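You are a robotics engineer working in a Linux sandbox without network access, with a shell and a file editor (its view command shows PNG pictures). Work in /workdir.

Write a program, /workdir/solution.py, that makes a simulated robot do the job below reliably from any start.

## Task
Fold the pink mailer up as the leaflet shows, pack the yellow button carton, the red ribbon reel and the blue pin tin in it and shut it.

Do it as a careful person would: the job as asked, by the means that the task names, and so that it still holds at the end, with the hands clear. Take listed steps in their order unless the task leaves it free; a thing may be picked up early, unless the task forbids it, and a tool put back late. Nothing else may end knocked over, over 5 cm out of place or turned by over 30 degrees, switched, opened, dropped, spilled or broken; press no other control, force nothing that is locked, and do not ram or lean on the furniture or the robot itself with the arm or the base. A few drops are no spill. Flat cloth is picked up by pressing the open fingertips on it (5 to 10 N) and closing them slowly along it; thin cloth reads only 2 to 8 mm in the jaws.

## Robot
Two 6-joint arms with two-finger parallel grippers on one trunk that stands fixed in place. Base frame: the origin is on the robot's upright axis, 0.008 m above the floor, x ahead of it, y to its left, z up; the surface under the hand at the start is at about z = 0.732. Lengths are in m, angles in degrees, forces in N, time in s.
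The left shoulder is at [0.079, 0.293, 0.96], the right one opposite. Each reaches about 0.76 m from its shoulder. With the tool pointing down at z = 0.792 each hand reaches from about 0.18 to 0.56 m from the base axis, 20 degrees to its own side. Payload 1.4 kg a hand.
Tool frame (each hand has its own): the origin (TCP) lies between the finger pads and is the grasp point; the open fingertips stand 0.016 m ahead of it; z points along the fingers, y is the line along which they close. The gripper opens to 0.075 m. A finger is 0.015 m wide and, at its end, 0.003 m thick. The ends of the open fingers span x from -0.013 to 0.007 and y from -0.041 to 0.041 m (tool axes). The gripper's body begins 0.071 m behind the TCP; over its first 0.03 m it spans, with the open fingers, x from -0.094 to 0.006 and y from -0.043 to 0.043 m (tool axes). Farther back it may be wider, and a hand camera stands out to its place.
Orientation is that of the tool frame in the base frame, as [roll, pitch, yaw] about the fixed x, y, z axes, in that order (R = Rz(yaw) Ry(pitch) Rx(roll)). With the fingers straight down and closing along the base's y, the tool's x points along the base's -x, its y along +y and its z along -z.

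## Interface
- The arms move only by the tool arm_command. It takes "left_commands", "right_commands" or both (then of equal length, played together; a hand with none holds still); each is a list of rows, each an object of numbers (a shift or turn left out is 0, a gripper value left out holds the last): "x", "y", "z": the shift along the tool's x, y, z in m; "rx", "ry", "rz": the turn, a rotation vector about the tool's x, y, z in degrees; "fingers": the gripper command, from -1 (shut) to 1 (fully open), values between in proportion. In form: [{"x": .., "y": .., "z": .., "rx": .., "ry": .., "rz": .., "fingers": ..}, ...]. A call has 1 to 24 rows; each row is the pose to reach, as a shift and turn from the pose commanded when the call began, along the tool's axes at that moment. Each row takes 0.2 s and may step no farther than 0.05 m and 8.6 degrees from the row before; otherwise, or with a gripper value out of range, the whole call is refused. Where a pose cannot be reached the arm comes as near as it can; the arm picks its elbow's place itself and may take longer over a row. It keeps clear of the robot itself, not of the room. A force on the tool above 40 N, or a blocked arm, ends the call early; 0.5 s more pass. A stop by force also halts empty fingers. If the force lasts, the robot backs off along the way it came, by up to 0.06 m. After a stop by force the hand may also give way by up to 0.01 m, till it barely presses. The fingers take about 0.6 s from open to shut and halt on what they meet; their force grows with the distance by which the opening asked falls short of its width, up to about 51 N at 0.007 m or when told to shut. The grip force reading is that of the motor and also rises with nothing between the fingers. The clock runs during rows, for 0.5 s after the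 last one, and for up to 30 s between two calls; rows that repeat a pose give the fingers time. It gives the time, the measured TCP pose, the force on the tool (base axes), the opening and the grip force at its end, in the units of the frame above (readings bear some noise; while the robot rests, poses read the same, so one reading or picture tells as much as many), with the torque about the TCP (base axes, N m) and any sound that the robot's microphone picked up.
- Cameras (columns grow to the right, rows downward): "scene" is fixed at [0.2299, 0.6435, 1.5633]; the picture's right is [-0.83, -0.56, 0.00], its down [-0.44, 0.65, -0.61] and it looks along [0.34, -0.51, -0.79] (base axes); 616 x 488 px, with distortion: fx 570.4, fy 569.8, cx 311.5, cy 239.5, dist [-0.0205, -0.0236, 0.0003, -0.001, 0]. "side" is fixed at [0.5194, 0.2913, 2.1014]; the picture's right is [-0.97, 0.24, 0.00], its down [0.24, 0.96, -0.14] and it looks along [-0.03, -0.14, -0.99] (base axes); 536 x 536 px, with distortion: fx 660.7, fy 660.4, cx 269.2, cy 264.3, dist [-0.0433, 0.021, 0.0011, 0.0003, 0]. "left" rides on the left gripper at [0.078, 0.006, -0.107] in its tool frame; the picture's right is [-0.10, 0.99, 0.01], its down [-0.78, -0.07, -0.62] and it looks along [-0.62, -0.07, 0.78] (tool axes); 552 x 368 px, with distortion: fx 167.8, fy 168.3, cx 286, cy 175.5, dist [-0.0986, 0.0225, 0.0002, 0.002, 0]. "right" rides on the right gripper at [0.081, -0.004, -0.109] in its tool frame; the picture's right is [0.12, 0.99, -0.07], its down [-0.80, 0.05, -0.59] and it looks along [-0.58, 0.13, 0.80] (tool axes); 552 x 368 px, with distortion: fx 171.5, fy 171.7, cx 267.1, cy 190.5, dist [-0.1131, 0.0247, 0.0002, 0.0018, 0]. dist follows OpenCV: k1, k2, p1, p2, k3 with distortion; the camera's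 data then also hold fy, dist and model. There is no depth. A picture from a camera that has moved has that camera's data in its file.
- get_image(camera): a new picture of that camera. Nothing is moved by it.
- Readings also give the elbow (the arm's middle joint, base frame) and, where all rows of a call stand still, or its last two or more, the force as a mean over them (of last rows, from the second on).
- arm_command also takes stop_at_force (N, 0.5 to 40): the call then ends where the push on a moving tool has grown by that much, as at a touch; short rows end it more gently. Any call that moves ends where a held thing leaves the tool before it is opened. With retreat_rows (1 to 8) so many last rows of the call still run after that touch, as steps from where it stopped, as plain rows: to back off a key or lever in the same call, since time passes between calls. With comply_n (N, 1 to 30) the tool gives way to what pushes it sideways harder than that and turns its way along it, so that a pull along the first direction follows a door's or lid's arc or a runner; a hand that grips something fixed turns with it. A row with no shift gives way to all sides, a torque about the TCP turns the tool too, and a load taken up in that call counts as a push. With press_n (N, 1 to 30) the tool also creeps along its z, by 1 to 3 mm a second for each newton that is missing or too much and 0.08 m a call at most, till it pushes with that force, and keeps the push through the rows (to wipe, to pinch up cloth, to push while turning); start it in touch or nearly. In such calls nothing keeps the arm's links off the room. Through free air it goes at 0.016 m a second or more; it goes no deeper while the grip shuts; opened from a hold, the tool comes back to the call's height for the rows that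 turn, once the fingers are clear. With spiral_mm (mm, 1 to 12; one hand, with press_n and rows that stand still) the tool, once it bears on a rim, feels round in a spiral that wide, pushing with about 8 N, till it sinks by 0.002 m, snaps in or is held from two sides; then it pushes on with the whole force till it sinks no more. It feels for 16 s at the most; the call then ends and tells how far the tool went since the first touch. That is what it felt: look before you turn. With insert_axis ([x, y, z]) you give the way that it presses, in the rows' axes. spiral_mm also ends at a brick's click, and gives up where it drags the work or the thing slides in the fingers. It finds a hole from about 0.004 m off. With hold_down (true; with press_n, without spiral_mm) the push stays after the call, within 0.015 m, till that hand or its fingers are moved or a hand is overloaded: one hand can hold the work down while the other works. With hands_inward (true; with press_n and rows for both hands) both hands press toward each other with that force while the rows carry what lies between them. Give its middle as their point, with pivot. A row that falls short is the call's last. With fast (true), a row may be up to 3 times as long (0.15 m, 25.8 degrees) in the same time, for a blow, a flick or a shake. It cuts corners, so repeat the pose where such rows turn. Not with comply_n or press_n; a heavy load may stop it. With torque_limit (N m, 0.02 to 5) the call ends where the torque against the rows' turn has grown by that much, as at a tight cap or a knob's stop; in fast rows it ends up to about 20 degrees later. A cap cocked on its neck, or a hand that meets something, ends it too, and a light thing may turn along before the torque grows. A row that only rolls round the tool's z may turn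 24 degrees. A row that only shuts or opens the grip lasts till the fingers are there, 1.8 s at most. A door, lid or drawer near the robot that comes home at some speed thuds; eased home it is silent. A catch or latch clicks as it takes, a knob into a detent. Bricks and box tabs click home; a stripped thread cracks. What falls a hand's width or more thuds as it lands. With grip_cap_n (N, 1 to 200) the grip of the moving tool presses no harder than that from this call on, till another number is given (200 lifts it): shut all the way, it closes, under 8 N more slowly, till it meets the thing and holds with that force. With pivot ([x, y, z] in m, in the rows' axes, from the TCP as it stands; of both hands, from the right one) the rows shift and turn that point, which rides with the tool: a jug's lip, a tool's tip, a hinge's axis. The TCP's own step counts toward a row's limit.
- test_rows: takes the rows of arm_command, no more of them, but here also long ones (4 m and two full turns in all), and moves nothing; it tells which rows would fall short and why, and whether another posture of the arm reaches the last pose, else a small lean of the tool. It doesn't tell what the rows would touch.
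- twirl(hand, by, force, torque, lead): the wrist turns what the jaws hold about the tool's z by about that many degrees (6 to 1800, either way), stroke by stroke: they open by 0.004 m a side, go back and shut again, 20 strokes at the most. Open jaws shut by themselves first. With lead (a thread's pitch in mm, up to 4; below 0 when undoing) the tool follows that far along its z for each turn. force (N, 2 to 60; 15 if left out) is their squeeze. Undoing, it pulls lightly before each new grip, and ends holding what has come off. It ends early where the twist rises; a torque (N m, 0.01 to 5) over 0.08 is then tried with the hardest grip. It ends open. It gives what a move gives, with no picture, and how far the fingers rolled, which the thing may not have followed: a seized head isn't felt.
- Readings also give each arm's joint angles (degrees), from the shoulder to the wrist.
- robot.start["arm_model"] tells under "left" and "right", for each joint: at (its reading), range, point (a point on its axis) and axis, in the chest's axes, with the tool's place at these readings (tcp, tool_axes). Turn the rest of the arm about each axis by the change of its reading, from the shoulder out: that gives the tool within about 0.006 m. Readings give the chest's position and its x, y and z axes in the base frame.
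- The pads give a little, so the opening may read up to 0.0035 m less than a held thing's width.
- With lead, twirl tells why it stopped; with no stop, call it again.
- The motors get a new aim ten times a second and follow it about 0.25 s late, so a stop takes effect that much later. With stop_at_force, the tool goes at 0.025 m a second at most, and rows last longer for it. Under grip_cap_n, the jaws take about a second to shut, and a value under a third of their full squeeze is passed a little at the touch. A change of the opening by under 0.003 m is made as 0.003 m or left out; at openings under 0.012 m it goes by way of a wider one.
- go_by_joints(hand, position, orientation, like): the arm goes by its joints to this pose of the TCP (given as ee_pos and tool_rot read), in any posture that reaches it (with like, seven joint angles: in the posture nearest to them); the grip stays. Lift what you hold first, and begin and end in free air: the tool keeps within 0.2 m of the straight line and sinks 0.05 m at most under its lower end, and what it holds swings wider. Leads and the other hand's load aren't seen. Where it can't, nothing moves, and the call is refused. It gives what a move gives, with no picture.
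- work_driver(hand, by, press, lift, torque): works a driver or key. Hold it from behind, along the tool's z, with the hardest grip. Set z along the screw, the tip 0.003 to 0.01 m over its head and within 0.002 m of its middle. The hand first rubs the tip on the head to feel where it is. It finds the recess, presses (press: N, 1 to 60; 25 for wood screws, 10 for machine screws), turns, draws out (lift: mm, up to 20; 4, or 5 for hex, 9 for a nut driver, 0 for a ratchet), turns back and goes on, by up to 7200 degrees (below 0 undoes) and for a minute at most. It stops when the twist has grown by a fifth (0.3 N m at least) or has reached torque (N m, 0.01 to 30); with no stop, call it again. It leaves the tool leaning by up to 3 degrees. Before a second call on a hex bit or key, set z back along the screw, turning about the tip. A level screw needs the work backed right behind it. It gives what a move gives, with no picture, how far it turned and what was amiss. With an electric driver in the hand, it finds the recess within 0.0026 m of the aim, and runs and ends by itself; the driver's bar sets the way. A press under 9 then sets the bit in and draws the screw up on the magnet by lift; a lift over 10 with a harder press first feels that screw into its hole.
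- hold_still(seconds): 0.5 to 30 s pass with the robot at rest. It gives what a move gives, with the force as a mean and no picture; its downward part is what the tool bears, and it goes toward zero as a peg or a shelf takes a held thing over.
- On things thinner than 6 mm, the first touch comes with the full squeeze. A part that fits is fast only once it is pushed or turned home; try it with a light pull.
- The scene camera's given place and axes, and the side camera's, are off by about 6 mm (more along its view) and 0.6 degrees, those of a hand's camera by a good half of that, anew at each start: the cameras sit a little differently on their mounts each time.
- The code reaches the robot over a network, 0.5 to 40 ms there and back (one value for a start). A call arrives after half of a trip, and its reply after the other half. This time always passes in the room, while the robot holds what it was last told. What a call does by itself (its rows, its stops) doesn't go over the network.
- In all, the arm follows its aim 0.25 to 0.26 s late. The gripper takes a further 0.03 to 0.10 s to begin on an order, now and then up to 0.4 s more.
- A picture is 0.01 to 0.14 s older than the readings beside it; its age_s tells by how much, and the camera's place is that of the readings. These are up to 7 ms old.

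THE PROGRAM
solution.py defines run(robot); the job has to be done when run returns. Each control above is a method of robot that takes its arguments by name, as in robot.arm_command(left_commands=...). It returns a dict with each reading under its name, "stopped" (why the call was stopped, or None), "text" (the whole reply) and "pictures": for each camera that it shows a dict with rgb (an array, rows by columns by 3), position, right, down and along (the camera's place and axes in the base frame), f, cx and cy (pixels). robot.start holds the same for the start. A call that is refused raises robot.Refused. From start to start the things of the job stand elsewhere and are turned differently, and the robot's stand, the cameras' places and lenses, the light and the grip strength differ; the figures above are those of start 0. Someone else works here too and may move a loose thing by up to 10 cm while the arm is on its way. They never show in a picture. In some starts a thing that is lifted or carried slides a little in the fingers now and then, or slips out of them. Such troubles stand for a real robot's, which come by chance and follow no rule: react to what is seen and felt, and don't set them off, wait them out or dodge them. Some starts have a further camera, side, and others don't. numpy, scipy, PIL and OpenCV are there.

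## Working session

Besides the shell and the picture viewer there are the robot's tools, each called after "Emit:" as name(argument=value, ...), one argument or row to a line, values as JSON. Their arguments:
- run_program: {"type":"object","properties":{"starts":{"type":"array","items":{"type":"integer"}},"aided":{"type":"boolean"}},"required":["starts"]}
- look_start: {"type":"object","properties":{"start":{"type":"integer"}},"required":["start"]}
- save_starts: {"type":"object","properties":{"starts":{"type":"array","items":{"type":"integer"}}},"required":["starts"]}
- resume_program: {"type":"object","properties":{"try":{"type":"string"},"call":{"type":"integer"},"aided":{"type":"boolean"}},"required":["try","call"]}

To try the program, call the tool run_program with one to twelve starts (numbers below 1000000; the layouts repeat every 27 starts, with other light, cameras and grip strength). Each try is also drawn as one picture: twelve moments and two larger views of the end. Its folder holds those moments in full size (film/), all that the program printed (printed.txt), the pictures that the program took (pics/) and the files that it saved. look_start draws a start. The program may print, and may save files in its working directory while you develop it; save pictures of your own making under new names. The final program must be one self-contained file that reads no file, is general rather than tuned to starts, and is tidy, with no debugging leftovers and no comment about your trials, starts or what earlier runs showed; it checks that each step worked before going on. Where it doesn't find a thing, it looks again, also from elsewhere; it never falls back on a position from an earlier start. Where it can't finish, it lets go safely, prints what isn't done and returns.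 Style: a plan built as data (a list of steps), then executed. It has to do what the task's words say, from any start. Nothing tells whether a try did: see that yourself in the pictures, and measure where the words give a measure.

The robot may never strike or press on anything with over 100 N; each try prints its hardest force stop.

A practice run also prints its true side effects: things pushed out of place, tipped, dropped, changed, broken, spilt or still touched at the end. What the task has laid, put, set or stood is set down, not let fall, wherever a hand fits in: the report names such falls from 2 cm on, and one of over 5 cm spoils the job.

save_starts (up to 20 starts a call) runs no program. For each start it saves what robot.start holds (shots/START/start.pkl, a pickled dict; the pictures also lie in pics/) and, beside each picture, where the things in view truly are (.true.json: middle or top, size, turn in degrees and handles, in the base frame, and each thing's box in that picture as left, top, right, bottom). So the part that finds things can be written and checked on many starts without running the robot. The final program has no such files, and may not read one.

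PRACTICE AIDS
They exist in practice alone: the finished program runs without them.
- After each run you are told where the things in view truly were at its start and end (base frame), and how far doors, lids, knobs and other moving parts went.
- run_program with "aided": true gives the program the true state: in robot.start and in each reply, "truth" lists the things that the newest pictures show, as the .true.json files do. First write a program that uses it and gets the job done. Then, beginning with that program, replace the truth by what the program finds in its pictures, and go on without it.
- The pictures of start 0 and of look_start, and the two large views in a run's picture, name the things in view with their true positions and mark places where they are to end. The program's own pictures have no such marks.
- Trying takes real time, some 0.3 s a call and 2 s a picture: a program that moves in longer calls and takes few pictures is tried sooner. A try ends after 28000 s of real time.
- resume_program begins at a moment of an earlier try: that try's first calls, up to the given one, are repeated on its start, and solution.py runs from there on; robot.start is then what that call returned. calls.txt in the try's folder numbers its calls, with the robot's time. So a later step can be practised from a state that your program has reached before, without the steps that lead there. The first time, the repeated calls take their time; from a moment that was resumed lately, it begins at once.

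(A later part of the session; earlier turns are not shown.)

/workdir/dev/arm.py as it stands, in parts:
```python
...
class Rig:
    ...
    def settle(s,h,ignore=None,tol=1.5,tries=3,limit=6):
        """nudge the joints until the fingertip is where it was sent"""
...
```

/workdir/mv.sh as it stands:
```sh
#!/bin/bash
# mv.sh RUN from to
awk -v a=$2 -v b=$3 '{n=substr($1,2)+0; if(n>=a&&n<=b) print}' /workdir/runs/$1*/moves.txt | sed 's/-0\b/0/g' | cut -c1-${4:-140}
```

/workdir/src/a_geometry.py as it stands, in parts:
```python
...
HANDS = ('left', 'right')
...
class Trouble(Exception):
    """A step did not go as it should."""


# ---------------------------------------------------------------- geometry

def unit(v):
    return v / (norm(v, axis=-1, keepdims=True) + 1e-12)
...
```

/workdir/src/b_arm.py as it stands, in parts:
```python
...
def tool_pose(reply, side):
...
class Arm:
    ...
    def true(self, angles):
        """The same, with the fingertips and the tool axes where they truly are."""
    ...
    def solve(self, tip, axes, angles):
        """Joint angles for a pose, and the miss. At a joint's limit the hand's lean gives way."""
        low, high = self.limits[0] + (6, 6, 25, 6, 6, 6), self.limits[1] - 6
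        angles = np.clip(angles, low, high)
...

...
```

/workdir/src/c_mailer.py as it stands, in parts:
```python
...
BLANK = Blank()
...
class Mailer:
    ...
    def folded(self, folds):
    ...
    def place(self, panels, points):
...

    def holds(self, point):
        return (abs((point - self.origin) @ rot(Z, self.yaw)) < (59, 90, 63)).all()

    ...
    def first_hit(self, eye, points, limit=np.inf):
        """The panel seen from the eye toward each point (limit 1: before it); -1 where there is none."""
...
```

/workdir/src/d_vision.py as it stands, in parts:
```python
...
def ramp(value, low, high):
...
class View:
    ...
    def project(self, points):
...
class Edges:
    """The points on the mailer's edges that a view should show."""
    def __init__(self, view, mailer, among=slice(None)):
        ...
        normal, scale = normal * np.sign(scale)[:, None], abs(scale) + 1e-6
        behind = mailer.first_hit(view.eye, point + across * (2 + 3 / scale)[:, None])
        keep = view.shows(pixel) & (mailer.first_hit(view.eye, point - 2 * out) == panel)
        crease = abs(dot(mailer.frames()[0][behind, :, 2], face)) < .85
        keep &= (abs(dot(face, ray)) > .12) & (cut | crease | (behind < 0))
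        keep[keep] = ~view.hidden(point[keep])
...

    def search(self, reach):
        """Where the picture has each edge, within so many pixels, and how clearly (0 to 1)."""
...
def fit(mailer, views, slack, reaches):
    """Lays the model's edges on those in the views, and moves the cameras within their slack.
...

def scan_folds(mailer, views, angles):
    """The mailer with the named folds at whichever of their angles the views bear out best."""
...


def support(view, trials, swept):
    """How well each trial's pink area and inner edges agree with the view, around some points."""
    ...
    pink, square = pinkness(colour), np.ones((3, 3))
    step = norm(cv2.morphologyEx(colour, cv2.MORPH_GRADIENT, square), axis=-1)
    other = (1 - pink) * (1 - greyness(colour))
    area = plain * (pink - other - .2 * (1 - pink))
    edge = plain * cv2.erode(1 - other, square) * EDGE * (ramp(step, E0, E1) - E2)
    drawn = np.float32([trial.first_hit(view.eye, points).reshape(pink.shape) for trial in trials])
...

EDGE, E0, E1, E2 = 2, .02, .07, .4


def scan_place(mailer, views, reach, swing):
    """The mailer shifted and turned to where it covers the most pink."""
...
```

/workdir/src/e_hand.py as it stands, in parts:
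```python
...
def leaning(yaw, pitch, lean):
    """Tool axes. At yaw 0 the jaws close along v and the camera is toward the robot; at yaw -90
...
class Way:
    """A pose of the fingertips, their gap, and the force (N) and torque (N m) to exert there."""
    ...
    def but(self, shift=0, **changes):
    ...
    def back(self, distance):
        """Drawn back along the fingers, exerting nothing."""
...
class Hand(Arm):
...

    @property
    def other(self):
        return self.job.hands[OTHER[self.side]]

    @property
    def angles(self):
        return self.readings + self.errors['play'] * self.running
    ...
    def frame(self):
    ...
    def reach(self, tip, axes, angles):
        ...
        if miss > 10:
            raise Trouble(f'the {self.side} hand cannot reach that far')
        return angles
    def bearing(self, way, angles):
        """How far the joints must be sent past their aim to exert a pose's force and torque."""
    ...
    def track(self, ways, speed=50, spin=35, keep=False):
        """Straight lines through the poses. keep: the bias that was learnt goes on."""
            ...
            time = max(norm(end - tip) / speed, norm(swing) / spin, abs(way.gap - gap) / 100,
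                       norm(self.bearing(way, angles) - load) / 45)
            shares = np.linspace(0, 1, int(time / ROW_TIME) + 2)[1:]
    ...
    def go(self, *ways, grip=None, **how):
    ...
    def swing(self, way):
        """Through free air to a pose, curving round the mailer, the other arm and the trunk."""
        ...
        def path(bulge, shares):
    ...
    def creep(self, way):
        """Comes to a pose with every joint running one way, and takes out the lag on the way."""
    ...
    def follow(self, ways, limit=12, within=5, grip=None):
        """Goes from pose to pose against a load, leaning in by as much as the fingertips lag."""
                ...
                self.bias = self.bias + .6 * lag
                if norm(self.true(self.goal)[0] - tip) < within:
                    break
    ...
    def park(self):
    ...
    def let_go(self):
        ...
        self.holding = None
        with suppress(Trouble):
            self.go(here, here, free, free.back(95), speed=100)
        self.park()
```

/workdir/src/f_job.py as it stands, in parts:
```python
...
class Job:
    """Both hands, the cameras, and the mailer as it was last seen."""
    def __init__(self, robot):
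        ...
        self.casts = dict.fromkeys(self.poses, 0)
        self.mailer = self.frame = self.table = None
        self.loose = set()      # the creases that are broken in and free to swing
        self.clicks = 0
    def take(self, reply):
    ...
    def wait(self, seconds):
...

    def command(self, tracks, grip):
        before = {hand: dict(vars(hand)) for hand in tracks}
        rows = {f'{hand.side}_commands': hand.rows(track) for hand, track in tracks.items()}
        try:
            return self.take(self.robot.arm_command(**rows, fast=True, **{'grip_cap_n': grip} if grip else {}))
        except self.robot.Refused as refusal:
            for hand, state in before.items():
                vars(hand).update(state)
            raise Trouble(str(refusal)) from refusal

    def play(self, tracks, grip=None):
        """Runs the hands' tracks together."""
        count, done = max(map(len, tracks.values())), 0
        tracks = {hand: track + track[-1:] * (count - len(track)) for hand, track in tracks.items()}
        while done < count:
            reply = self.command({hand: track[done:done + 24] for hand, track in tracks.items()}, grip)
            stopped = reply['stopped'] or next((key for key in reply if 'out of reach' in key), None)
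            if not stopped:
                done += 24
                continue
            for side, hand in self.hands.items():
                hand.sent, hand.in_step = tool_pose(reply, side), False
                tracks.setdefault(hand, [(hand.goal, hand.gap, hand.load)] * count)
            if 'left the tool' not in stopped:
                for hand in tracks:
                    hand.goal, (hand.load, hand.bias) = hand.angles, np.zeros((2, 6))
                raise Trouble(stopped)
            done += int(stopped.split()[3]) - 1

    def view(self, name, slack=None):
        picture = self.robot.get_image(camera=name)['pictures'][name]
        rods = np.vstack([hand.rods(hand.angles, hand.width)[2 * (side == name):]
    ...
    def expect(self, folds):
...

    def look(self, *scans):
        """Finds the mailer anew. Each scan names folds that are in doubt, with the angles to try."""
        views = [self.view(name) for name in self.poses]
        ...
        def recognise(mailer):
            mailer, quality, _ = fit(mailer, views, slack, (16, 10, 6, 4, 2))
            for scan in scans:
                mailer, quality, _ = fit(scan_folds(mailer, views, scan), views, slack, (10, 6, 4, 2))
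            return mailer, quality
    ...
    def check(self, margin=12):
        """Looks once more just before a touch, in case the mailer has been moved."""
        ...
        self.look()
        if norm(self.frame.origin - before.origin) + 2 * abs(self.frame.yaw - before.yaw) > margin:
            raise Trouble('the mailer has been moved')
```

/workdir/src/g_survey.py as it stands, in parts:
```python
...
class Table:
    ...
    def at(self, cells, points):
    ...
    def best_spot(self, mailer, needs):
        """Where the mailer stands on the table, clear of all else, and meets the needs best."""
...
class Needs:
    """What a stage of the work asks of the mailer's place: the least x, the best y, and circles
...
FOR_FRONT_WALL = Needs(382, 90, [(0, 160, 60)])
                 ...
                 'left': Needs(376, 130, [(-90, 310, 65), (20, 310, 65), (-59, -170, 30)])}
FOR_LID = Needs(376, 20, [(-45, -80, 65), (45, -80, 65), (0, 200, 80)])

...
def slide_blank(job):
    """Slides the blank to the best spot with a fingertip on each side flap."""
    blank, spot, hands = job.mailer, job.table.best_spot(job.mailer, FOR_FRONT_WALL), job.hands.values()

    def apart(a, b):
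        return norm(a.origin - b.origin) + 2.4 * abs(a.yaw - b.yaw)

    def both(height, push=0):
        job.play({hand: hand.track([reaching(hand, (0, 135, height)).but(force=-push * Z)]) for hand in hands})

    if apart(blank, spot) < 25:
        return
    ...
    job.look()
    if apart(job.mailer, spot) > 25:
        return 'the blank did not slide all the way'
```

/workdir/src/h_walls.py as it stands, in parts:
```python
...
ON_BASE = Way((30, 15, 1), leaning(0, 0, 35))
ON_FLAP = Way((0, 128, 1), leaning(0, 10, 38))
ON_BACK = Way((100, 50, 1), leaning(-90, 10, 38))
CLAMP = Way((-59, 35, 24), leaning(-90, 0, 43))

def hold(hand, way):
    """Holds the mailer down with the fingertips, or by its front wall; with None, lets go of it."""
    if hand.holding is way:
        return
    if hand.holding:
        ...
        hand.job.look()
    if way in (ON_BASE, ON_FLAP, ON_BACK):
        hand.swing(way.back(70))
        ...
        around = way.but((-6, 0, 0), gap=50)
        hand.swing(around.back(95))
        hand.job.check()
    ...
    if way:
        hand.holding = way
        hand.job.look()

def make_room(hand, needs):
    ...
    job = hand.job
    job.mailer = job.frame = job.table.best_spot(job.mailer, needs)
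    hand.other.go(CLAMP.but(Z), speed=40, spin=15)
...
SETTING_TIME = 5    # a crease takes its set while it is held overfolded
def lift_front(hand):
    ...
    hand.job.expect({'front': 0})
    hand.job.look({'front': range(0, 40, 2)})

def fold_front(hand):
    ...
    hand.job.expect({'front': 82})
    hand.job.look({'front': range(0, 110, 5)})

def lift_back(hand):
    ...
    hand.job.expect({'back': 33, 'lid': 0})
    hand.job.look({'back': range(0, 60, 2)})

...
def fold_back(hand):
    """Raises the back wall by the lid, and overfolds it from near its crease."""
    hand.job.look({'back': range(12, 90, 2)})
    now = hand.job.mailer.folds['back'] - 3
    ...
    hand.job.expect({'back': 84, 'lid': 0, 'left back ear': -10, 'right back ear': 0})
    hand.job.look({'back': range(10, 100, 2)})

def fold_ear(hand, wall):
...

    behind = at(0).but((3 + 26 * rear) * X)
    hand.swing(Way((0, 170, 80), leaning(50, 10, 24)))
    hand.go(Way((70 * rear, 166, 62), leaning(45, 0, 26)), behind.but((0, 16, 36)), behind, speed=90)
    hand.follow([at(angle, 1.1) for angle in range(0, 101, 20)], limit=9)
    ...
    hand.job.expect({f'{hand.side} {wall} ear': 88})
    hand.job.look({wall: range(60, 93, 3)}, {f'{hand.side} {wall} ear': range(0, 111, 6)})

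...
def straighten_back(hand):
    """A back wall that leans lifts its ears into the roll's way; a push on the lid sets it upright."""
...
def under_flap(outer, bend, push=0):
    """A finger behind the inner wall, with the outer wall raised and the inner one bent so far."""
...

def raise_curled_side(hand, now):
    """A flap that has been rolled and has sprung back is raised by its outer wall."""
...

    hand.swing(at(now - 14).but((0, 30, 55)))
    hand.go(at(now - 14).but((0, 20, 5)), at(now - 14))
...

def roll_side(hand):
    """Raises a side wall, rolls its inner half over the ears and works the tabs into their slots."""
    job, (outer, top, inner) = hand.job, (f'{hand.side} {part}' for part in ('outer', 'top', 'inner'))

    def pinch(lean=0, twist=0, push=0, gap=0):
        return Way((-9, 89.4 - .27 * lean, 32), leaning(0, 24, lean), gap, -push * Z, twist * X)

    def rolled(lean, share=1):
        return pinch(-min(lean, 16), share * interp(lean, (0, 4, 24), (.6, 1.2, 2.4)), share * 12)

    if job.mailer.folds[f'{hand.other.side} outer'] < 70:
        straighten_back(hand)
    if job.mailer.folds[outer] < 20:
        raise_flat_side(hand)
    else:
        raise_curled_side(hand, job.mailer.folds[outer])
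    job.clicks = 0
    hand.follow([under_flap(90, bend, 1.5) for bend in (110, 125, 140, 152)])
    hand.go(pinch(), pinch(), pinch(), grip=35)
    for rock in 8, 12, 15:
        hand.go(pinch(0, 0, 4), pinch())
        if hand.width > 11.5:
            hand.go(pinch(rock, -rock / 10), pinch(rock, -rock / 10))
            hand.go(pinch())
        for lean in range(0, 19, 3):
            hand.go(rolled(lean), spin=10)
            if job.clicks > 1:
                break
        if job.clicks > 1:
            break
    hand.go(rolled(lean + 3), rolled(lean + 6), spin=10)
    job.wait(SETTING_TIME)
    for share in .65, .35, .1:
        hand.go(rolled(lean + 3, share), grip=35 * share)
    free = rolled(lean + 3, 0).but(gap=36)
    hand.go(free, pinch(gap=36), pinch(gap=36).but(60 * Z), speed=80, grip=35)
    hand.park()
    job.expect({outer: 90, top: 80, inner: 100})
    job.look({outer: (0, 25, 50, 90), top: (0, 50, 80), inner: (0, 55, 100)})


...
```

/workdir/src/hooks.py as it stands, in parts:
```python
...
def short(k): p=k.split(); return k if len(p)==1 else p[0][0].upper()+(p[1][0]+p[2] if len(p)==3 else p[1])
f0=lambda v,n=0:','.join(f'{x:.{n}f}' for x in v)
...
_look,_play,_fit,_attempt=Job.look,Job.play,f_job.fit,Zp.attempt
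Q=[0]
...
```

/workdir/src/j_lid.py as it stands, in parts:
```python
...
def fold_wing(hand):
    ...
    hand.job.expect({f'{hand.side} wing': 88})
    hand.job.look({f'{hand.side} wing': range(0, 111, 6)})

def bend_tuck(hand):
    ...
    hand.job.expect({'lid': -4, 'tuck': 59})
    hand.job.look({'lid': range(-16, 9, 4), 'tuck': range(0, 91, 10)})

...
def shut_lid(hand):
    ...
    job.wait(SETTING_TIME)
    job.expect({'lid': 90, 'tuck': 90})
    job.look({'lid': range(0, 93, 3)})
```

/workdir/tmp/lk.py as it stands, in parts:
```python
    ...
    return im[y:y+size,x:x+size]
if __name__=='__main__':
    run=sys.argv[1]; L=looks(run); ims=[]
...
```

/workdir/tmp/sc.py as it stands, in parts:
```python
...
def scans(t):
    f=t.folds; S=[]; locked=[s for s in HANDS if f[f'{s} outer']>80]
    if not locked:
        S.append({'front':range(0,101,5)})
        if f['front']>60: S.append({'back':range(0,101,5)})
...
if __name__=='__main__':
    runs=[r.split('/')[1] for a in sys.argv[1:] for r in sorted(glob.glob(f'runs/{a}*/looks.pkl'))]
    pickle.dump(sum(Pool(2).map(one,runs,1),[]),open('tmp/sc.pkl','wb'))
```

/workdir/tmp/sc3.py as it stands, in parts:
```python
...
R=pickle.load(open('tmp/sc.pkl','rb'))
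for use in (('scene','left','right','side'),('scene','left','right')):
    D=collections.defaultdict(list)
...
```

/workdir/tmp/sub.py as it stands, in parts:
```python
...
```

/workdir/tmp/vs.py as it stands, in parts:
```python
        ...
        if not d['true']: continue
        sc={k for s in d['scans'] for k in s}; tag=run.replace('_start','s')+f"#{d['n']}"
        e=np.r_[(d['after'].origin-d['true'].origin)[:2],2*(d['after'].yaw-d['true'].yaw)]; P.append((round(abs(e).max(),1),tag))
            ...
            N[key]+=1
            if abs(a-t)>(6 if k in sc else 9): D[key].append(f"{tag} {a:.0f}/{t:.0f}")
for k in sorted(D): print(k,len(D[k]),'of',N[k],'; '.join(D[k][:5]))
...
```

View /workdir/tmp/a.png

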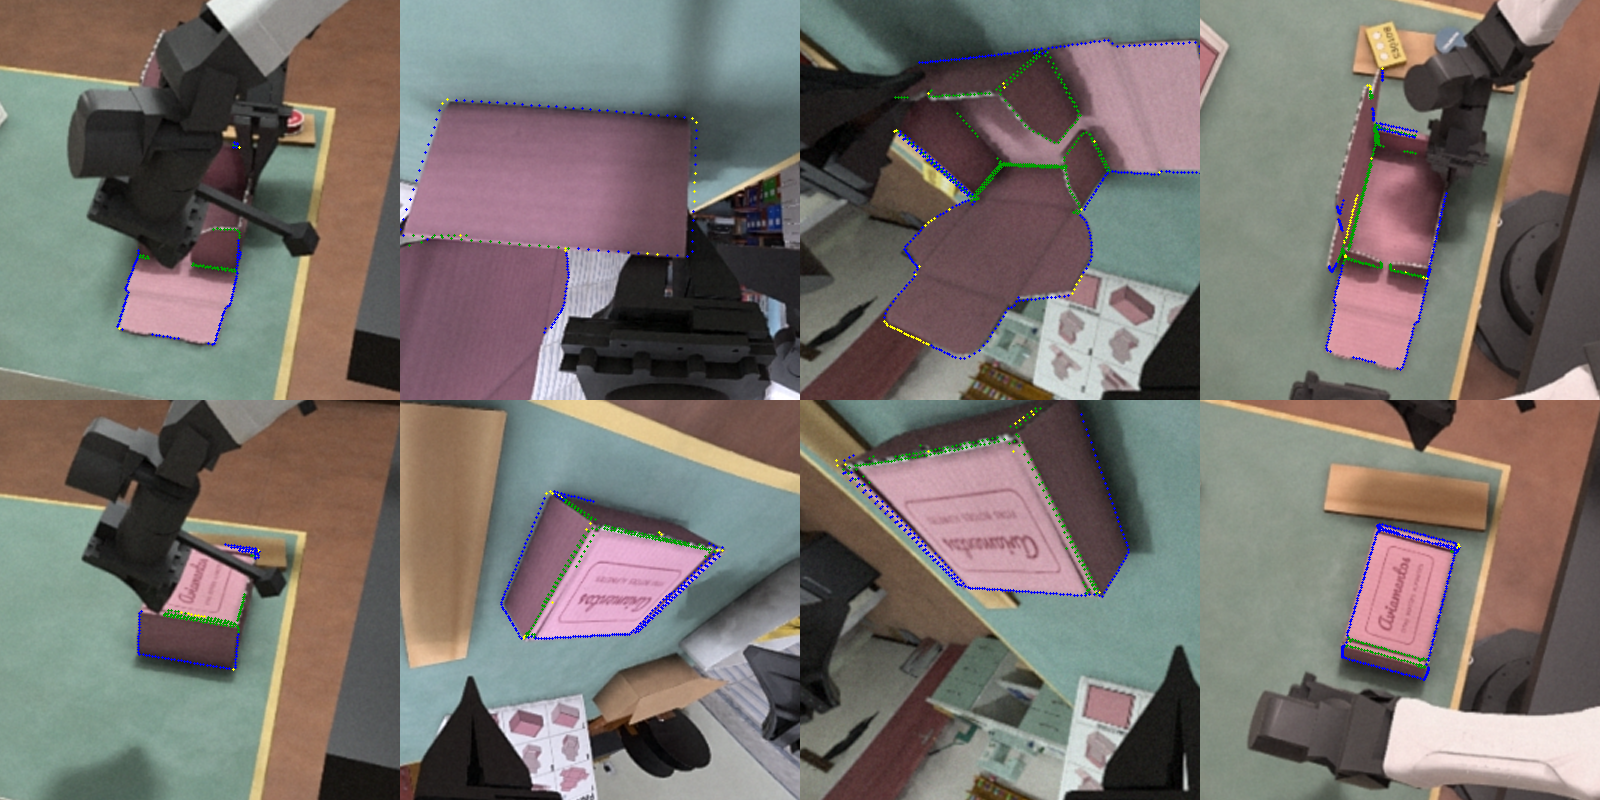

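```bash
cd /workdir && cp -r src tmp/src109 && python3 - <<'EOF'
import sys; sys.path[:0]=['tmp']
from sub import *
sub('src/b_arm.py',("(6, 6, 25, 6, 6, 6)","(6, 6, 33, 6, 6, 6)"))
sub('src/c_mailer.py',("    def holds(self, point):","""    def apart(self, other):
        \"\"\"About how far the rim of this mailer is from that of another.\"\"\"
        return norm(self.origin - other.origin) + 2.2 * abs(self.yaw - other.yaw)

    def holds(self, point):"""))
sub('src/d_vision.py',
 ("        behind = mailer.first_hit(view.eye, point + across * (2 + 3 / scale)[:, None])\n",
  "        beside = mailer.first_hit(view.eye, point + 1.5 * across)\n        behind = mailer.first_hit(view.eye, point + across * (2 + 3 / scale)[:, None])\n"),
 ("(cut | crease | (behind < 0))","np.where(behind < 0, (beside < 0) | (beside == panel), cut | crease)"),
 ("EDGE * (ramp(step, E0, E1) - E2)","2 * (ramp(step, .02, .07) - .4)"),
 ("EDGE, E0, E1, E2 = 2, .02, .07, .4\n\n\n",""))
between('src/d_vision.py','def scan_folds','def support','''def doubts():
    """name -> (the angles to try for each fold, the evidence that it takes to overrule what is expected)"""
    table = {'front': ({'front': range(0, 100, 3)}, 0), 'back': ({'back': range(0, 100, 3)}, 0)}
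    for side in HANDS:
        table |= {ear: ({ear: range(0, 100, 7)}, 60) for ear in (f'{side} front ear', f'{side} back ear')}
        table[f'{side} outer'] = ({f'{side} outer': (0, 25, 50, 90), f'{side} top': (0, 45, 90),
                                   f'{side} inner': (0, 60, 90)}, 300)
        table[f'{side} wing'] = ({f'{side} wing': (0, 15, 30, 45, 90)}, 80)
    return table | {'lid': ({'lid': range(-16, 93, 4)}, 0), 'tuck': ({'tuck': range(0, 91, 10)}, 60)}


DOUBTS = doubts()


def scan_folds(mailer, views, angles, evidence):
    """The mailer with the named folds at whichever of their angles the views bear out best."""
    trials = [mailer] + [mailer.folded(dict(zip(angles, trial))) for trial in product(*angles.values())]
    moving = BLANK.carries[[BLANK.names.index(name) for name in angles]].any(0)[BLANK.panel]
    swept = np.vstack([trial.place(BLANK.panel[moving][::4], BLANK.point[moving][::4]) for trial in trials])
    scores = sum(support(view, trials, swept) for view in views)
    return trials[scores.argmax()] if scores.max() > scores[0] + evidence else mailer


''')
sub('src/f_job.py',
 ('''    def look(self, *scans):
        """Finds the mailer anew. Each scan names folds that are in doubt, with the angles to try."""''',
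  '''    def look(self, *in_doubt):
        """Finds the mailer anew, and tries all angles for the folds that are in doubt."""'''),
 ('''            for scan in scans:
                mailer, quality, _ = fit(scan_folds(mailer, views, scan), views, slack, (10, 6, 4, 2))''',
  '''            for name in in_doubt:
                mailer, quality, _ = fit(scan_folds(mailer, views, *DOUBTS[name]), views, slack, (10, 6, 4, 2))'''),
 ("if norm(self.frame.origin - before.origin) + 2 * abs(self.frame.yaw - before.yaw) > margin:","if self.frame.apart(before) > margin:"))
EOF
cat > tmp/rl.py <<'EOF'
"""replays the looks of runs with the present vision code; the belief runs on from look to look"""
import sys; sys.path[:0]=['/workdir/tmp']
from lk import *
import hooks,collections,os
from multiprocessing import Pool
NOSIDE=os.environ.get('NOSIDE')
def one(run):
    out=[]; j=Job.__new__(Job); last=None
    for d in looks(run):
        if not d['true'] or d['true'].origin[2]>d['after'].origin[2]+4: last=None; continue
        names=[s if isinstance(s,str) else k for s in d['scans'] for k in ([s] if isinstance(s,str) else s) if k in DOUBTS]
        if not names and d['n']%int(os.environ.get('SKIP',4)): continue
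        V={v.name:v for v in views(run,d) if not(NOSIDE and v.name=='side')}; j.poses=V; j.view=lambda n:V[n]; j.mailer=d['before']; j.loose=d['loose']
        try: hooks._look(j,*names)
        except Trouble as e: print(run,d['n'],e); continue
        out.append((run,dict(n=d['n'],after=j.mailer,true=d['true'],scans=[DOUBTS[k][0] for k in names],q=hooks.Q[0])))
    return out
if __name__=='__main__':
    runs=[r.split('/')[1] for a in sys.argv[1:] for r in sorted(glob.glob(f'runs/{a}*/looks.pkl'))]
    D=collections.defaultdict(list); N=collections.Counter(); P=[]; Qs=[]
    for run,d in sum(Pool(2).map(one,runs,1),[]):
        sc={k for s in d['scans'] for k in s}; tag=run.replace('_start','s')+f"#{d['n']}"; Qs.append(d['q'])
        e=np.r_[(d['after'].origin-d['true'].origin)[:2],2*(d['after'].yaw-d['true'].yaw)]; P.append((round(abs(e).max(),1),tag))
        for k,t in d['true'].folds.items():
            a=d['after'].folds[k]; key=(short(k),'scan' if k in sc else ''); N[key]+=1
            if abs(a-t)>(5 if k in sc else 9): D[key].append((-abs(a-t),f"{tag} {a:.0f}/{t:.0f}"))
    for k in sorted(D): print(*k,len(D[k]),'of',N[k],'; '.join(x[1] for x in sorted(D[k])[:3]))
    print(len(P),'pose',np.percentile([p[0] for p in P],[50,90,99]),[(float(a),b) for a,b in sorted(P)[::-1][:4]],'q',f0(np.percentile(Qs,[0,5,50]),2))
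EOF
time NOSIDE=1 OMP_NUM_THREADS=1 python3 tmp/rl.py 102 105 109
```

```text
Lbear  11 of 454 109s15#309 -0/-14; 109s5#261 -1/-14; 109s23#247 -0/-14
Linner scan 9 of 12 102s0#415 8/70; 105s6#528 101/87; 109s9#517 100/87
Ltop scan 10 of 12 102s0#415 99/43; 109s9#517 80/93; 109s13#524 80/91
Rbear scan 3 of 21 102s6#315 75/70; 109s5#344 88/83; 105s5#315 88/83
Rfear  1 of 454 109s15#505 85/70
Rinner  3 of 458 109s19#436 102/87; 109s5#460 99/86; 109s23#436 96/86
Rinner scan 4 of 15 105s5#518 99/72; 105s5#456 98/72; 109s9#440 100/91
Router  1 of 458 105s6#616 99/90
Router scan 2 of 15 105s5#518 85/52; 105s5#456 84/52
Rtop  1 of 458 109s23#436 81/93
Rtop scan 4 of 15 105s5#456 71/39; 105s5#518 72/41; 105s6#445 85/78
back scan 3 of 112 102s6#315 61/46; 102s6#348 44/32; 102s6#375 34/22
front  1 of 371 102s5#212 88/77
lid scan 4 of 18 102s20#747 -2/-14; 109s9#778 84/92; 109s23#763 85/92
tuck  1 of 466 102s20#896 83/72
473 pose [1.1 2.1 3.3] [(5.6, '109s15#436'), (4.7, '109s13#683'), (4.0, '109s9#540'), (3.6, '109s23#560')] q 0.61,0.80,0.89
real	2m14.318s
user	4m7.470s
sys	0m3.326s
```

```bash
cd /workdir && cat > tmp/e2.py <<'EOF'
import sys; sys.path[:0]=['/workdir/tmp']
from lk import *
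run='109_start9'; d=looks(run)[-1]; V=views(run,d)[:3]; t=d['true']
print({short(k):(round(v),round(d['after'].folds[k])) for k,v in t.folds.items()})
m=scan_folds(t,V,*DOUBTS['lid']); print(m.folds['lid'])
slack=np.r_[10,10,5,[4*(k=='lid') for k in t.folds]]
for r in ((2,),(4,2),(10,6,4,2),(16,10,6,4,2)): m,q,_=fit(t,V,slack,r); print(r,m.folds['lid'],q)
ims=[]
for v in V[1:]:
    z=4; im=cv2.resize(v.picture['rgb'][...,::-1],None,fx=z,fy=z,interpolation=cv2.INTER_CUBIC); e=Edges(v,t); o,c=e.search(4)
    for q,s,k,n,oo,p in zip(e.pixel,e.outline,c,e.normal,o,e.panel):
        if BLANK.carries[3,p]: cv2.line(im,tuple((q*z+2).astype(int)),tuple(((q+oo*n)*z+2).astype(int)),(255,0,0) if s else (0,160,0),1); cv2.circle(im,tuple((q*z+2).astype(int)),2,(0,0,255) if p==3 else (0,255,255),-1)
    x,y=np.clip(v.project(t.origin+40*Z)*z-330,0,np.array(im.shape[1::-1])-660).astype(int); ims.append(im[y:y+660,x:x+660])
cv2.imwrite('tmp/a.png',np.hstack(ims))
EOF
python3 tmp/e2.py
```

```text
{'front': (89, 90), 'back': (91, 94), 'lid': (92, 85), 'tuck': (88, 91), 'Lfear': (90, 91), 'Lbear': (90, 92), 'Louter': (90, 96), 'Ltop': (93, 93), 'Linner': (87, 83), 'Lwing': (90, 94), 'Rfear': (90, 89), 'Rbear': (90, 88), 'Router': (90, 90), 'Rtop': (93, 91), 'Rinner': (87, 84), 'Rwing': (90, 90)}
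84
(2,) 92.97213975387409 0.9136643881821946
(4, 2) 93.40836937756065 0.9163843631768821
(10, 6, 4, 2) 93.10465681362484 0.9164232763604143
(16, 10, 6, 4, 2) 93.04941036598271 0.9164359602586163
```

View /workdir/tmp/a.png

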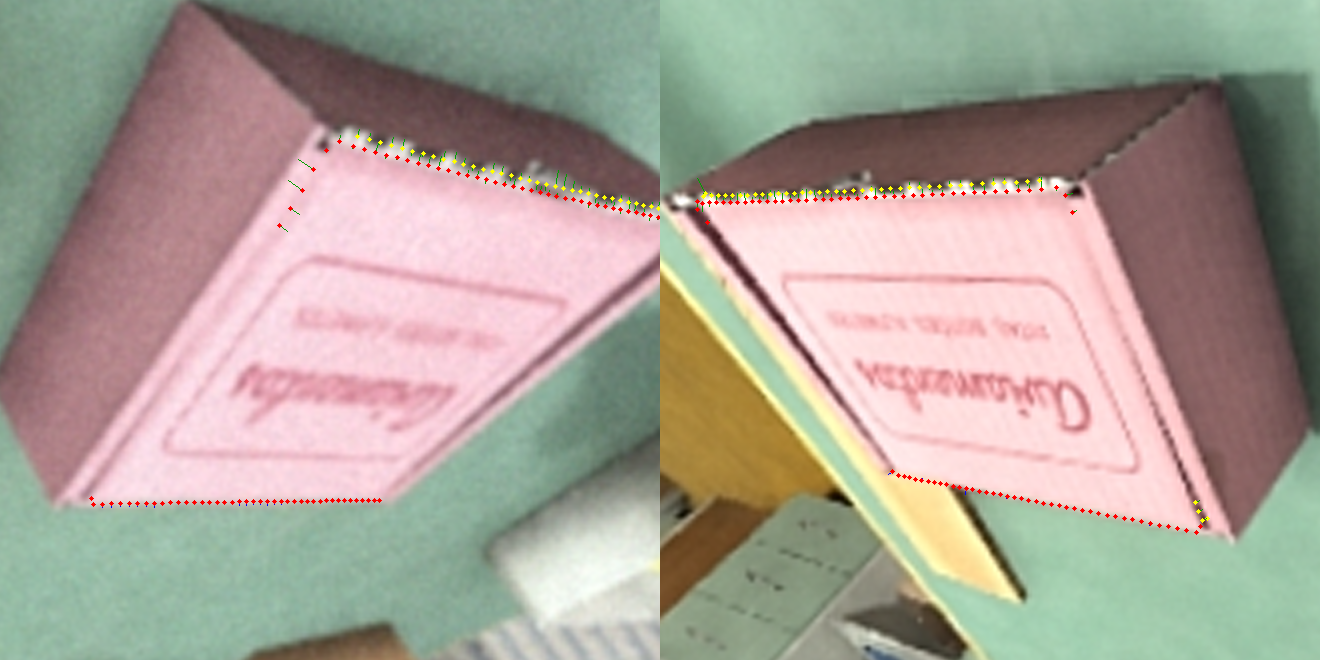

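```bash
cd /workdir && python3 - <<'EOF'
import sys; sys.path[:0]=['tmp']
from sub import *
sub('src/d_vision.py',("    step = norm(cv2.morphologyEx(colour, cv2.MORPH_GRADIENT, square), axis=-1)\n",
 "    unprinted = cv2.morphologyEx(colour @ (-.6, 0, 1), cv2.MORPH_CLOSE, square, iterations=2)\n    step = cv2.morphologyEx(unprinted, cv2.MORPH_GRADIENT, square)\n"))
sub('tmp/sc.py',("    if not locked:\n","    if not locked and f['right front ear']<60 and f['left back ear']<60:\n"))
sub('tmp/sc2.py',("for use in (('scene','left','right','side'),('scene','left','right')):","for use in (('scene','left','right'),):"),(">19;",">(5 if k=='lid' else 19);"))
sub('tmp/sc3.py',("for use in (('scene','left','right','side'),('scene','left','right')):","for use in (('scene','left','right'),):"))
EOF
python3 tmp/e2.py | sed -n 2p; OMP_NUM_THREADS=1 python3 tmp/sc.py 102 105 109 && python3 tmp/sc2.py; python3 tmp/sc3.py
```

```text
92
('scene', 'left', 'right')
  front 192 t0.39 [133. 594.] 44:105s3#84:0>20 81:109s9#133:22>0 100:109s26#164:0>20
  back 97 t0.41 [327. 793.] 132:102s20#178:0>20 215:105s5#156:0>20 233:109s9#177:0>20
  left front ear 147 t0.12 [ 31. 238.] -77:109s2#461:86>64 -24:109s13#486:87>64 -18:102s0#362:86>56
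  left back ear 147 t0.11 [  8. 243.] -105:109s15#309:-14>8 -95:102s24#236:-13>8 -87:109s5#261:-14>8
  right front ear 125 t0.12 [-107.  165.] -180:109s21#269:0>56 -157:109s21#249:0>56 -153:105s15#285:0>56
  right back ear 125 t0.10 [ 12. 101.] -40:109s15#309:0>56 -15:109s23#247:0>56 -9:105s5#518:83>56
  left outer 135 t0.58 [154. 529.] 61:109s19#370:0>25 89:109s19#424:1>25 97:109s19#436:1>25
  right outer 135 t0.57 [ 81. 305.] -3:102s5#369:0>25 45:102s20#463:1>25 47:102s20#475:1>25
  left wing 73 t0.14 [ 72. 777.] -210:102s20#747:93>64 -117:102s20#736:93>48 60:109s23#763:92>8
  right wing 73 t0.14 [ 71. 276.] -140:102s20#747:90>56 -46:102s20#736:90>56 62:109s2#517:0>24
  lid 73 t0.54 [188. 443.] -387:102s20#747:-14>0 -69:102s20#736:-6>0 173:109s26#854:92>84
  tuck 73 t0.20 [288. 651.] -130:102s20#736:0>20 -28:102s20#747:59>80 244:109s13#736:57>30
  ear 198 [ 33. 297.] -83:109s21#249:0 -78:109s21#269:0 -73:105s15#285:0 -26:109s14#274:-1 -15:105s3#275:0
  outer 112 [ 359. 1172.] 201:109s19#424:1 203:102s5#369:0 212:109s19#436:1 236:109s19#370:0 316:109s26#527:1
  outer+ 4 [412. 460.] 404:102s0#415:52 455:105s5#518:52 464:102s0#446:52 485:105s5#456:52
  wing 89 [ 338. 1369.] 213:109s5#542:0 312:109s23#661:0 325:109s2#505:0 325:109s5#525:0 338:109s13#683:0
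  lid 62 [2064. 2592.] 1640:102s20#747:-14 2004:102s20#563:0 2022:109s5#542:1 2062:109s5#525:1 2094:109s5#537:1
  lid+ 3 [1227. 1486.] 1198:102s20#843:50 1486:102s20#799:30 2116:102s20#896:40
  ear+ 2 [194. 203.] 193:109s15#505:70 213:109s15#574:70
```

```bash
cd /workdir && python3 - <<'EOF'
import sys; sys.path[:0]=['tmp']
from sub import *
between('src/d_vision.py','def doubts','def scan_folds','''def angles_to_try(fold):
    """For a fold that is in doubt, and for those that go with it."""
    side, _, kind = fold.rpartition(' ')
    if kind == 'outer':
        return {fold: (0, 25, 50, 90), f'{side} top': (0, 45, 90), f'{side} inner': (0, 65, 90)}
    return {fold: {'ear': range(0, 100, 7), 'wing': (0, 15, 30, 45, 60, 90), 'lid': range(-16, 93, 4),
                   'tuck': range(0, 91, 10)}.get(kind, range(0, 100, 3))}


''')
sub('src/d_vision.py',('''def scan_folds(mailer, views, angles, evidence):
    """The mailer with the named folds at whichever of their angles the views bear out best."""
''','''def scan_fold(mailer, views, fold):
    """The mailer with that fold at another angle, if the views clearly bear that out better."""
    angles = angles_to_try(fold)
'''),("scores[0] + evidence","scores[0] + 40"))
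between('src/f_job.py','    def command(','    def view(','''    def command(self, tracks, grip):
        before = {hand: dict(vars(hand)) for hand in tracks}
        rows = {f'{hand.side}_commands': hand.rows(track) for hand, track in tracks.items()}
        try:
            if 'fall short' in (verdict := self.robot.test_rows(**rows)['text']):
                raise Trouble(verdict)
            return self.take(self.robot.arm_command(**rows, fast=True, **{'grip_cap_n': grip} if grip else {}))
        except (Trouble, self.robot.Refused) as refusal:
            for hand, state in before.items():
                vars(hand).update(state)
            raise OutOfReach(str(refusal)) from refusal

    def play(self, tracks, grip=None):
        """Runs the hands' tracks together."""
        count, done = max(map(len, tracks.values())), 0
        tracks = {hand: track + track[-1:] * (count - len(track)) for hand, track in tracks.items()}
        while done < count:
            reply = self.command({hand: track[done:done + 24] for hand, track in tracks.items()}, grip)
            stopped, done = reply['stopped'], done + 24
            for side, hand in self.hands.items():
                if stopped or f'{side} hand out of reach' in reply['text']:
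                    hand.sent, hand.in_step = tool_pose(reply, side), False
                    tracks.setdefault(hand, [(hand.goal, hand.gap, hand.load)] * count)
            if stopped and 'left the tool' in stopped:
                done += int(stopped.split()[3]) - 25
            elif stopped or 'out of reach' in reply['text'] or max(hand.lag for hand in tracks) > 35:
                for hand in tracks:
                    hand.goal, (hand.load, hand.bias) = hand.angles, np.zeros((2, 6))
                raise Trouble(stopped or 'a hand was held up on its way')

''')
sub('src/f_job.py',("scan_folds(mailer, views, *DOUBTS[name])","scan_fold(mailer, views, name)"),
 ("        self.mailer = self.frame = self.table = None\n","        self.mailer = self.frame = self.spot = self.table = None\n"),
 ('''    def look(self''','''    def settle(self, folds):
        self.mailer = self.mailer.folded(folds)
        self.loose -= set(folds)

    def look(self'''))
sub('src/a_geometry.py',('''    """A step did not go as it should."""
''','''    """A step did not go as it should."""


class OutOfReach(Trouble):
    """A move cannot be made, and was not begun."""
'''))
sub('src/e_hand.py',
 ("raise Trouble(f'the {self.side} hand cannot reach that far')","raise OutOfReach(f'the {self.side} hand cannot reach that far')"),
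 ('''    @property
    def frame(self):''','''    @property
    def lag(self):
        return norm(self.true(self.goal)[0] - self.true(self.angles)[0])

    @property
    def frame(self):'''),
 ("if norm(self.true(self.goal)[0] - tip) < within:","if self.lag < within:"),
 ("""                       norm(self.bearing(way, angles) - load) / 45)""",
  """                       abs(self.reach(end, end_axes, angles) - angles)[2] / 40,
                       norm(self.bearing(way, angles) - load) / 45)"""),
 ("""        with suppress(Trouble):
            self.go(here, here, free, free.back(95), speed=100)
""","""        self.go(here, here, free)
        with suppress(OutOfReach):
            self.go(free.back(50).but(50 * Z), speed=100)
"""))
sub('src/g_survey.py',("""    def apart(a, b):
        return norm(a.origin - b.origin) + 2.4 * abs(a.yaw - b.yaw)

""",""),("apart(blank, spot)","blank.apart(spot)"),("apart(job.mailer, spot)","job.mailer.apart(spot)"),
 ("    blank, spot, hands = job.mailer, job.table.best_spot(job.mailer, FOR_FRONT_WALL), job.hands.values()\n",
  "    blank, hands = job.mailer, job.hands.values()\n    spot = job.spot = job.table.best_spot(blank, FOR_FRONT_WALL)\n"),
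 ("FOR_LID = Needs(376, 20, [(-45, -80, 65), (45, -80, 65), (0, 200, 80)])",
  "FOR_PACKING = Needs(376, 20, [(-45, -80, 65), (45, -80, 70), (0, 200, 80),\n                              *((u, -160, 20) for u in (110, 160, 210, 260))])"))
sub('src/h_walls.py',
 ("CLAMP = Way((-59, 35, 24)","CLAMP = Way((-59, 38, 30)"),
 ("hand.swing(around.back(95))","hand.swing(around.back(50).but(40 * Z))"),
 ("""        hand.holding = way
        hand.job.look()""","""        hand.holding = way
        hand.job.check(25)"""),
 ("job.mailer = job.frame = job.table.best_spot","job.mailer = job.frame = job.spot = job.table.best_spot"),
 ("look({'front': range(0, 40, 2)})","look('front')"),("look({'front': range(0, 110, 5)})","look('front')"),
 ("look({'back': range(0, 60, 2)})","look('back')"),("look({'back': range(12, 90, 2)})","look('back')"),("look({'back': range(10, 100, 2)})","look('back')"),
 ("look({wall: range(60, 93, 3)}, {f'{hand.side} {wall} ear': range(0, 111, 6)})","look(wall, f'{hand.side} {wall} ear')"),
 ("behind = at(0).but((3 + 26 * rear) * X)","behind = at(0).but(24 * rear * X)"),
 ("behind.but((0, 16, 36))","behind.but((0, 26, 20))"))
between('src/h_walls.py','def roll_side',None,'''def roll_side(hand):
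    """Raises a side wall, rolls its inner half over the ears and works the tabs into their slots."""
    job, (outer, top, inner) = hand.job, (f'{hand.side} {part}' for part in ('outer', 'top', 'inner'))

    def pinch(lean=0, twist=0, push=0, gap=0):
        return Way((-8, 89.4 - .27 * lean, 32), leaning(0, 23.5, lean), gap, -push * Z, twist * X)

    def rolled(effort, share=1):
        return pinch(-min(effort, 16), share * interp(effort, (0, 4, 24), (.6, 1.2, 2.4)), share * 12)

    def twist_in():
        """Twists ever harder, till a little past the clicks. Gives the last effort."""
        effort, last = 0, 20
        with suppress(OutOfReach):
            hand.go(rolled(0))
            while effort < last:
                clicked = job.clicks > 1
                hand.go(rolled(effort + 2), spin=10)
                effort += 2
                if job.clicks > 1 and not clicked:
                    last = effort + 4
        return effort

    if job.mailer.folds[outer] > 80:
        hand.swing(pinch(gap=50).but(60 * Z))
        hand.go(pinch(gap=50))
    else:
        if 'back' in job.loose:
            straighten_back(hand)
        (raise_flat_side if job.mailer.folds[outer] < 20 else raise_curled_side)(hand)
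        job.clicks = 0
        hand.follow([under_flap(90, bend, 1.5) for bend in (110, 125, 140, 152)])
    hand.go(pinch(), pinch(), pinch(), grip=35)
    for rock in 8, 12, 15:
        hand.go(pinch(0, 0, 4), pinch())
        if hand.width > 11.5:
            hand.go(pinch(rock, -rock / 10), pinch(rock, -rock / 10))
            hand.go(pinch())
        effort = twist_in()
        if job.clicks > 1:
            break
    job.wait(SETTING_TIME)
    for share in .65, .35, .1:
        hand.go(rolled(effort - 3, share), grip=35 * share)
    hand.go(rolled(effort - 3, 0).but(gap=36), pinch(gap=36), pinch(gap=36).but(60 * Z), speed=80, grip=35)
    hand.park()
    job.expect(dict(zip((outer, top, inner), (90, 85, 95) if job.clicks > 1 else (52, 40, 72))))
    job.look(outer)
    return None if job.clicks > 1 else 'the tabs did not click'


def lock_side(hand):
    """Presses on a side wall's ridge, so that its tabs are right home."""
    job, side = hand.job, hand.side
    hand.swing(ON_RIDGE.but(18 * Z))
    hand.creep(ON_RIDGE)
    for push in (12, 22, 28):
        hand.go(ON_RIDGE.but(-2 * Z, force=-push * Z), keep=True)
    hand.go(ON_RIDGE.but(force=-15 * Z), ON_RIDGE, ON_RIDGE.but(40 * Z))
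    hand.park()
    job.settle({'front': 89, 'back': 88, f'{side} outer': 90, f'{side} top': 93, f'{side} inner': 87,
                f'{side} front ear': 90, f'{side} back ear': 90})
    job.look(f'{side} outer')
''')
sub('src/h_walls.py',
 ("CLAMP = Way(","ON_RIDGE = Way((-10, 87, 67), leaning(55, 18, 7))\nCLAMP = Way("),
 ("""    if hand.holding is way:
""","""    if way is ON_FLAP and hand.job.mailer.folds[f'{hand.side} outer'] > 80:
        way = ON_RIDGE
    if hand.holding is way:
"""),
 ("if way in (ON_BASE, ON_FLAP, ON_BACK):","if way in (ON_BASE, ON_FLAP, ON_BACK, ON_RIDGE):"),
 ("def raise_curled_side(hand, now):","def raise_curled_side(hand):"),
 ("    hand.swing(at(now - 14).but((0, 30, 55)))","    now = hand.job.mailer.folds[f'{hand.side} outer']\n    hand.swing(at(now - 14).but((0, 30, 55)))"))
sub('src/j_lid.py',("look({f'{hand.side} wing': range(0, 111, 6)})","look(f'{hand.side} wing')"),
 ("look({'lid': range(-16, 9, 4), 'tuck': range(0, 91, 10)})","look('lid', 'tuck')"),("look({'lid': range(0, 93, 3)})","look('lid')"),("{'lid': 90, 'tuck': 90}","{'lid': 91, 'tuck': 89}"))
EOF
grep -n 'clicks' src/*.py | head -3; grep -h "heard" runs/109_start9/log.txt runs/109_start13/log.txt; ./mv.sh 109_start9 765 775; ./mv.sh 102_start20 528 548
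```

```text
src/f_job.py:16:        self.clicks = 0
src/f_job.py:22:        self.clicks += str(reply.get('heard')).count('click')
src/h_walls.py:228:        """Twists ever harder, till a little past the clicks. Gives the last effort."""
#429 486s EXTRA {'heard': 'click, click'}
#506 570s EXTRA {'heard': 'click, click'}
#439 497s EXTRA {'heard': 'click, click'}
#513 578s EXTRA {'heard': 'click, click'}
#765 lower_lid:75 r -29,3,75 e1,-2,-2 f-2,2,-2 g46 c0,3,0,-1 lid=68
#766 shut_lid:87 r -67,13,64 e-14,8,-14 f-1,0,-1 g72 c-10,-2,0,-2 lid=89 tuck=90
#767 shut_lid:91 r -68,13,61 e-6,8,-11 f-1,0,-1 g72 c-10,-2,0,-2 
#768 shut_lid:91 r -67,11,60 e2,6,-1 f-1,-3,-7 g72 c-9,0,0,-2 
#769 shut_lid:91 r -68,12,58 e1,7,-4 f-1,-2,-13 g72 c-9,0,0,-2 
#771 shut_lid:93 r -35,97,171 e0,2,-2 f-1,-1,1 g72 c-9,0,0,-2 
#772 shut_lid:94 l 0,190,129 e0,0,-1 f0,-1,1 g0 c-9,0,0,-2 
#773 shut_lid:95 r 0,191,128 e0,1,-2 f0,-1,1 g29 c-9,0,0,-2 
#532 lock_side:237 r -11,85,86 e1,-2,1 f0,0,0 g2 c0,0,0,0 
#533 lock_side:238 r -12,87,75 e0,-1,1 f0,0,-1 g2 c0,0,0,0 
#534 lock_side:238 r -12,88,67 e0,1,0 f0,0,0 g2 c0,0,0,0 
#535 lock_side:240 r -14,87,63 e-2,0,-2 f1,0,-10 g2 c0,0,0,0 
#536 lock_side:240 r -15,88,61 e-3,1,-4 f1,1,-15 g2 c0,0,0,0 Rinner=90 Rtop=89
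#537 lock_side:240 r -18,89,58 e-6,2,-7 f1,1,-20 g2 c0,0,0,0 Rtop=91
#538 lock_side:241 r -10,86,109 e2,-1,2 f0,0,-1 g2 c0,0,0,0 
#539 lock_side:242 r 1,190,131 e1,0,1 f0,0,0 g0 c0,0,0,0 
#544 shift_box:201 l -61,34,24 e-2,-1,-1 f0,3,1 g3 c0,1,0,0 
```

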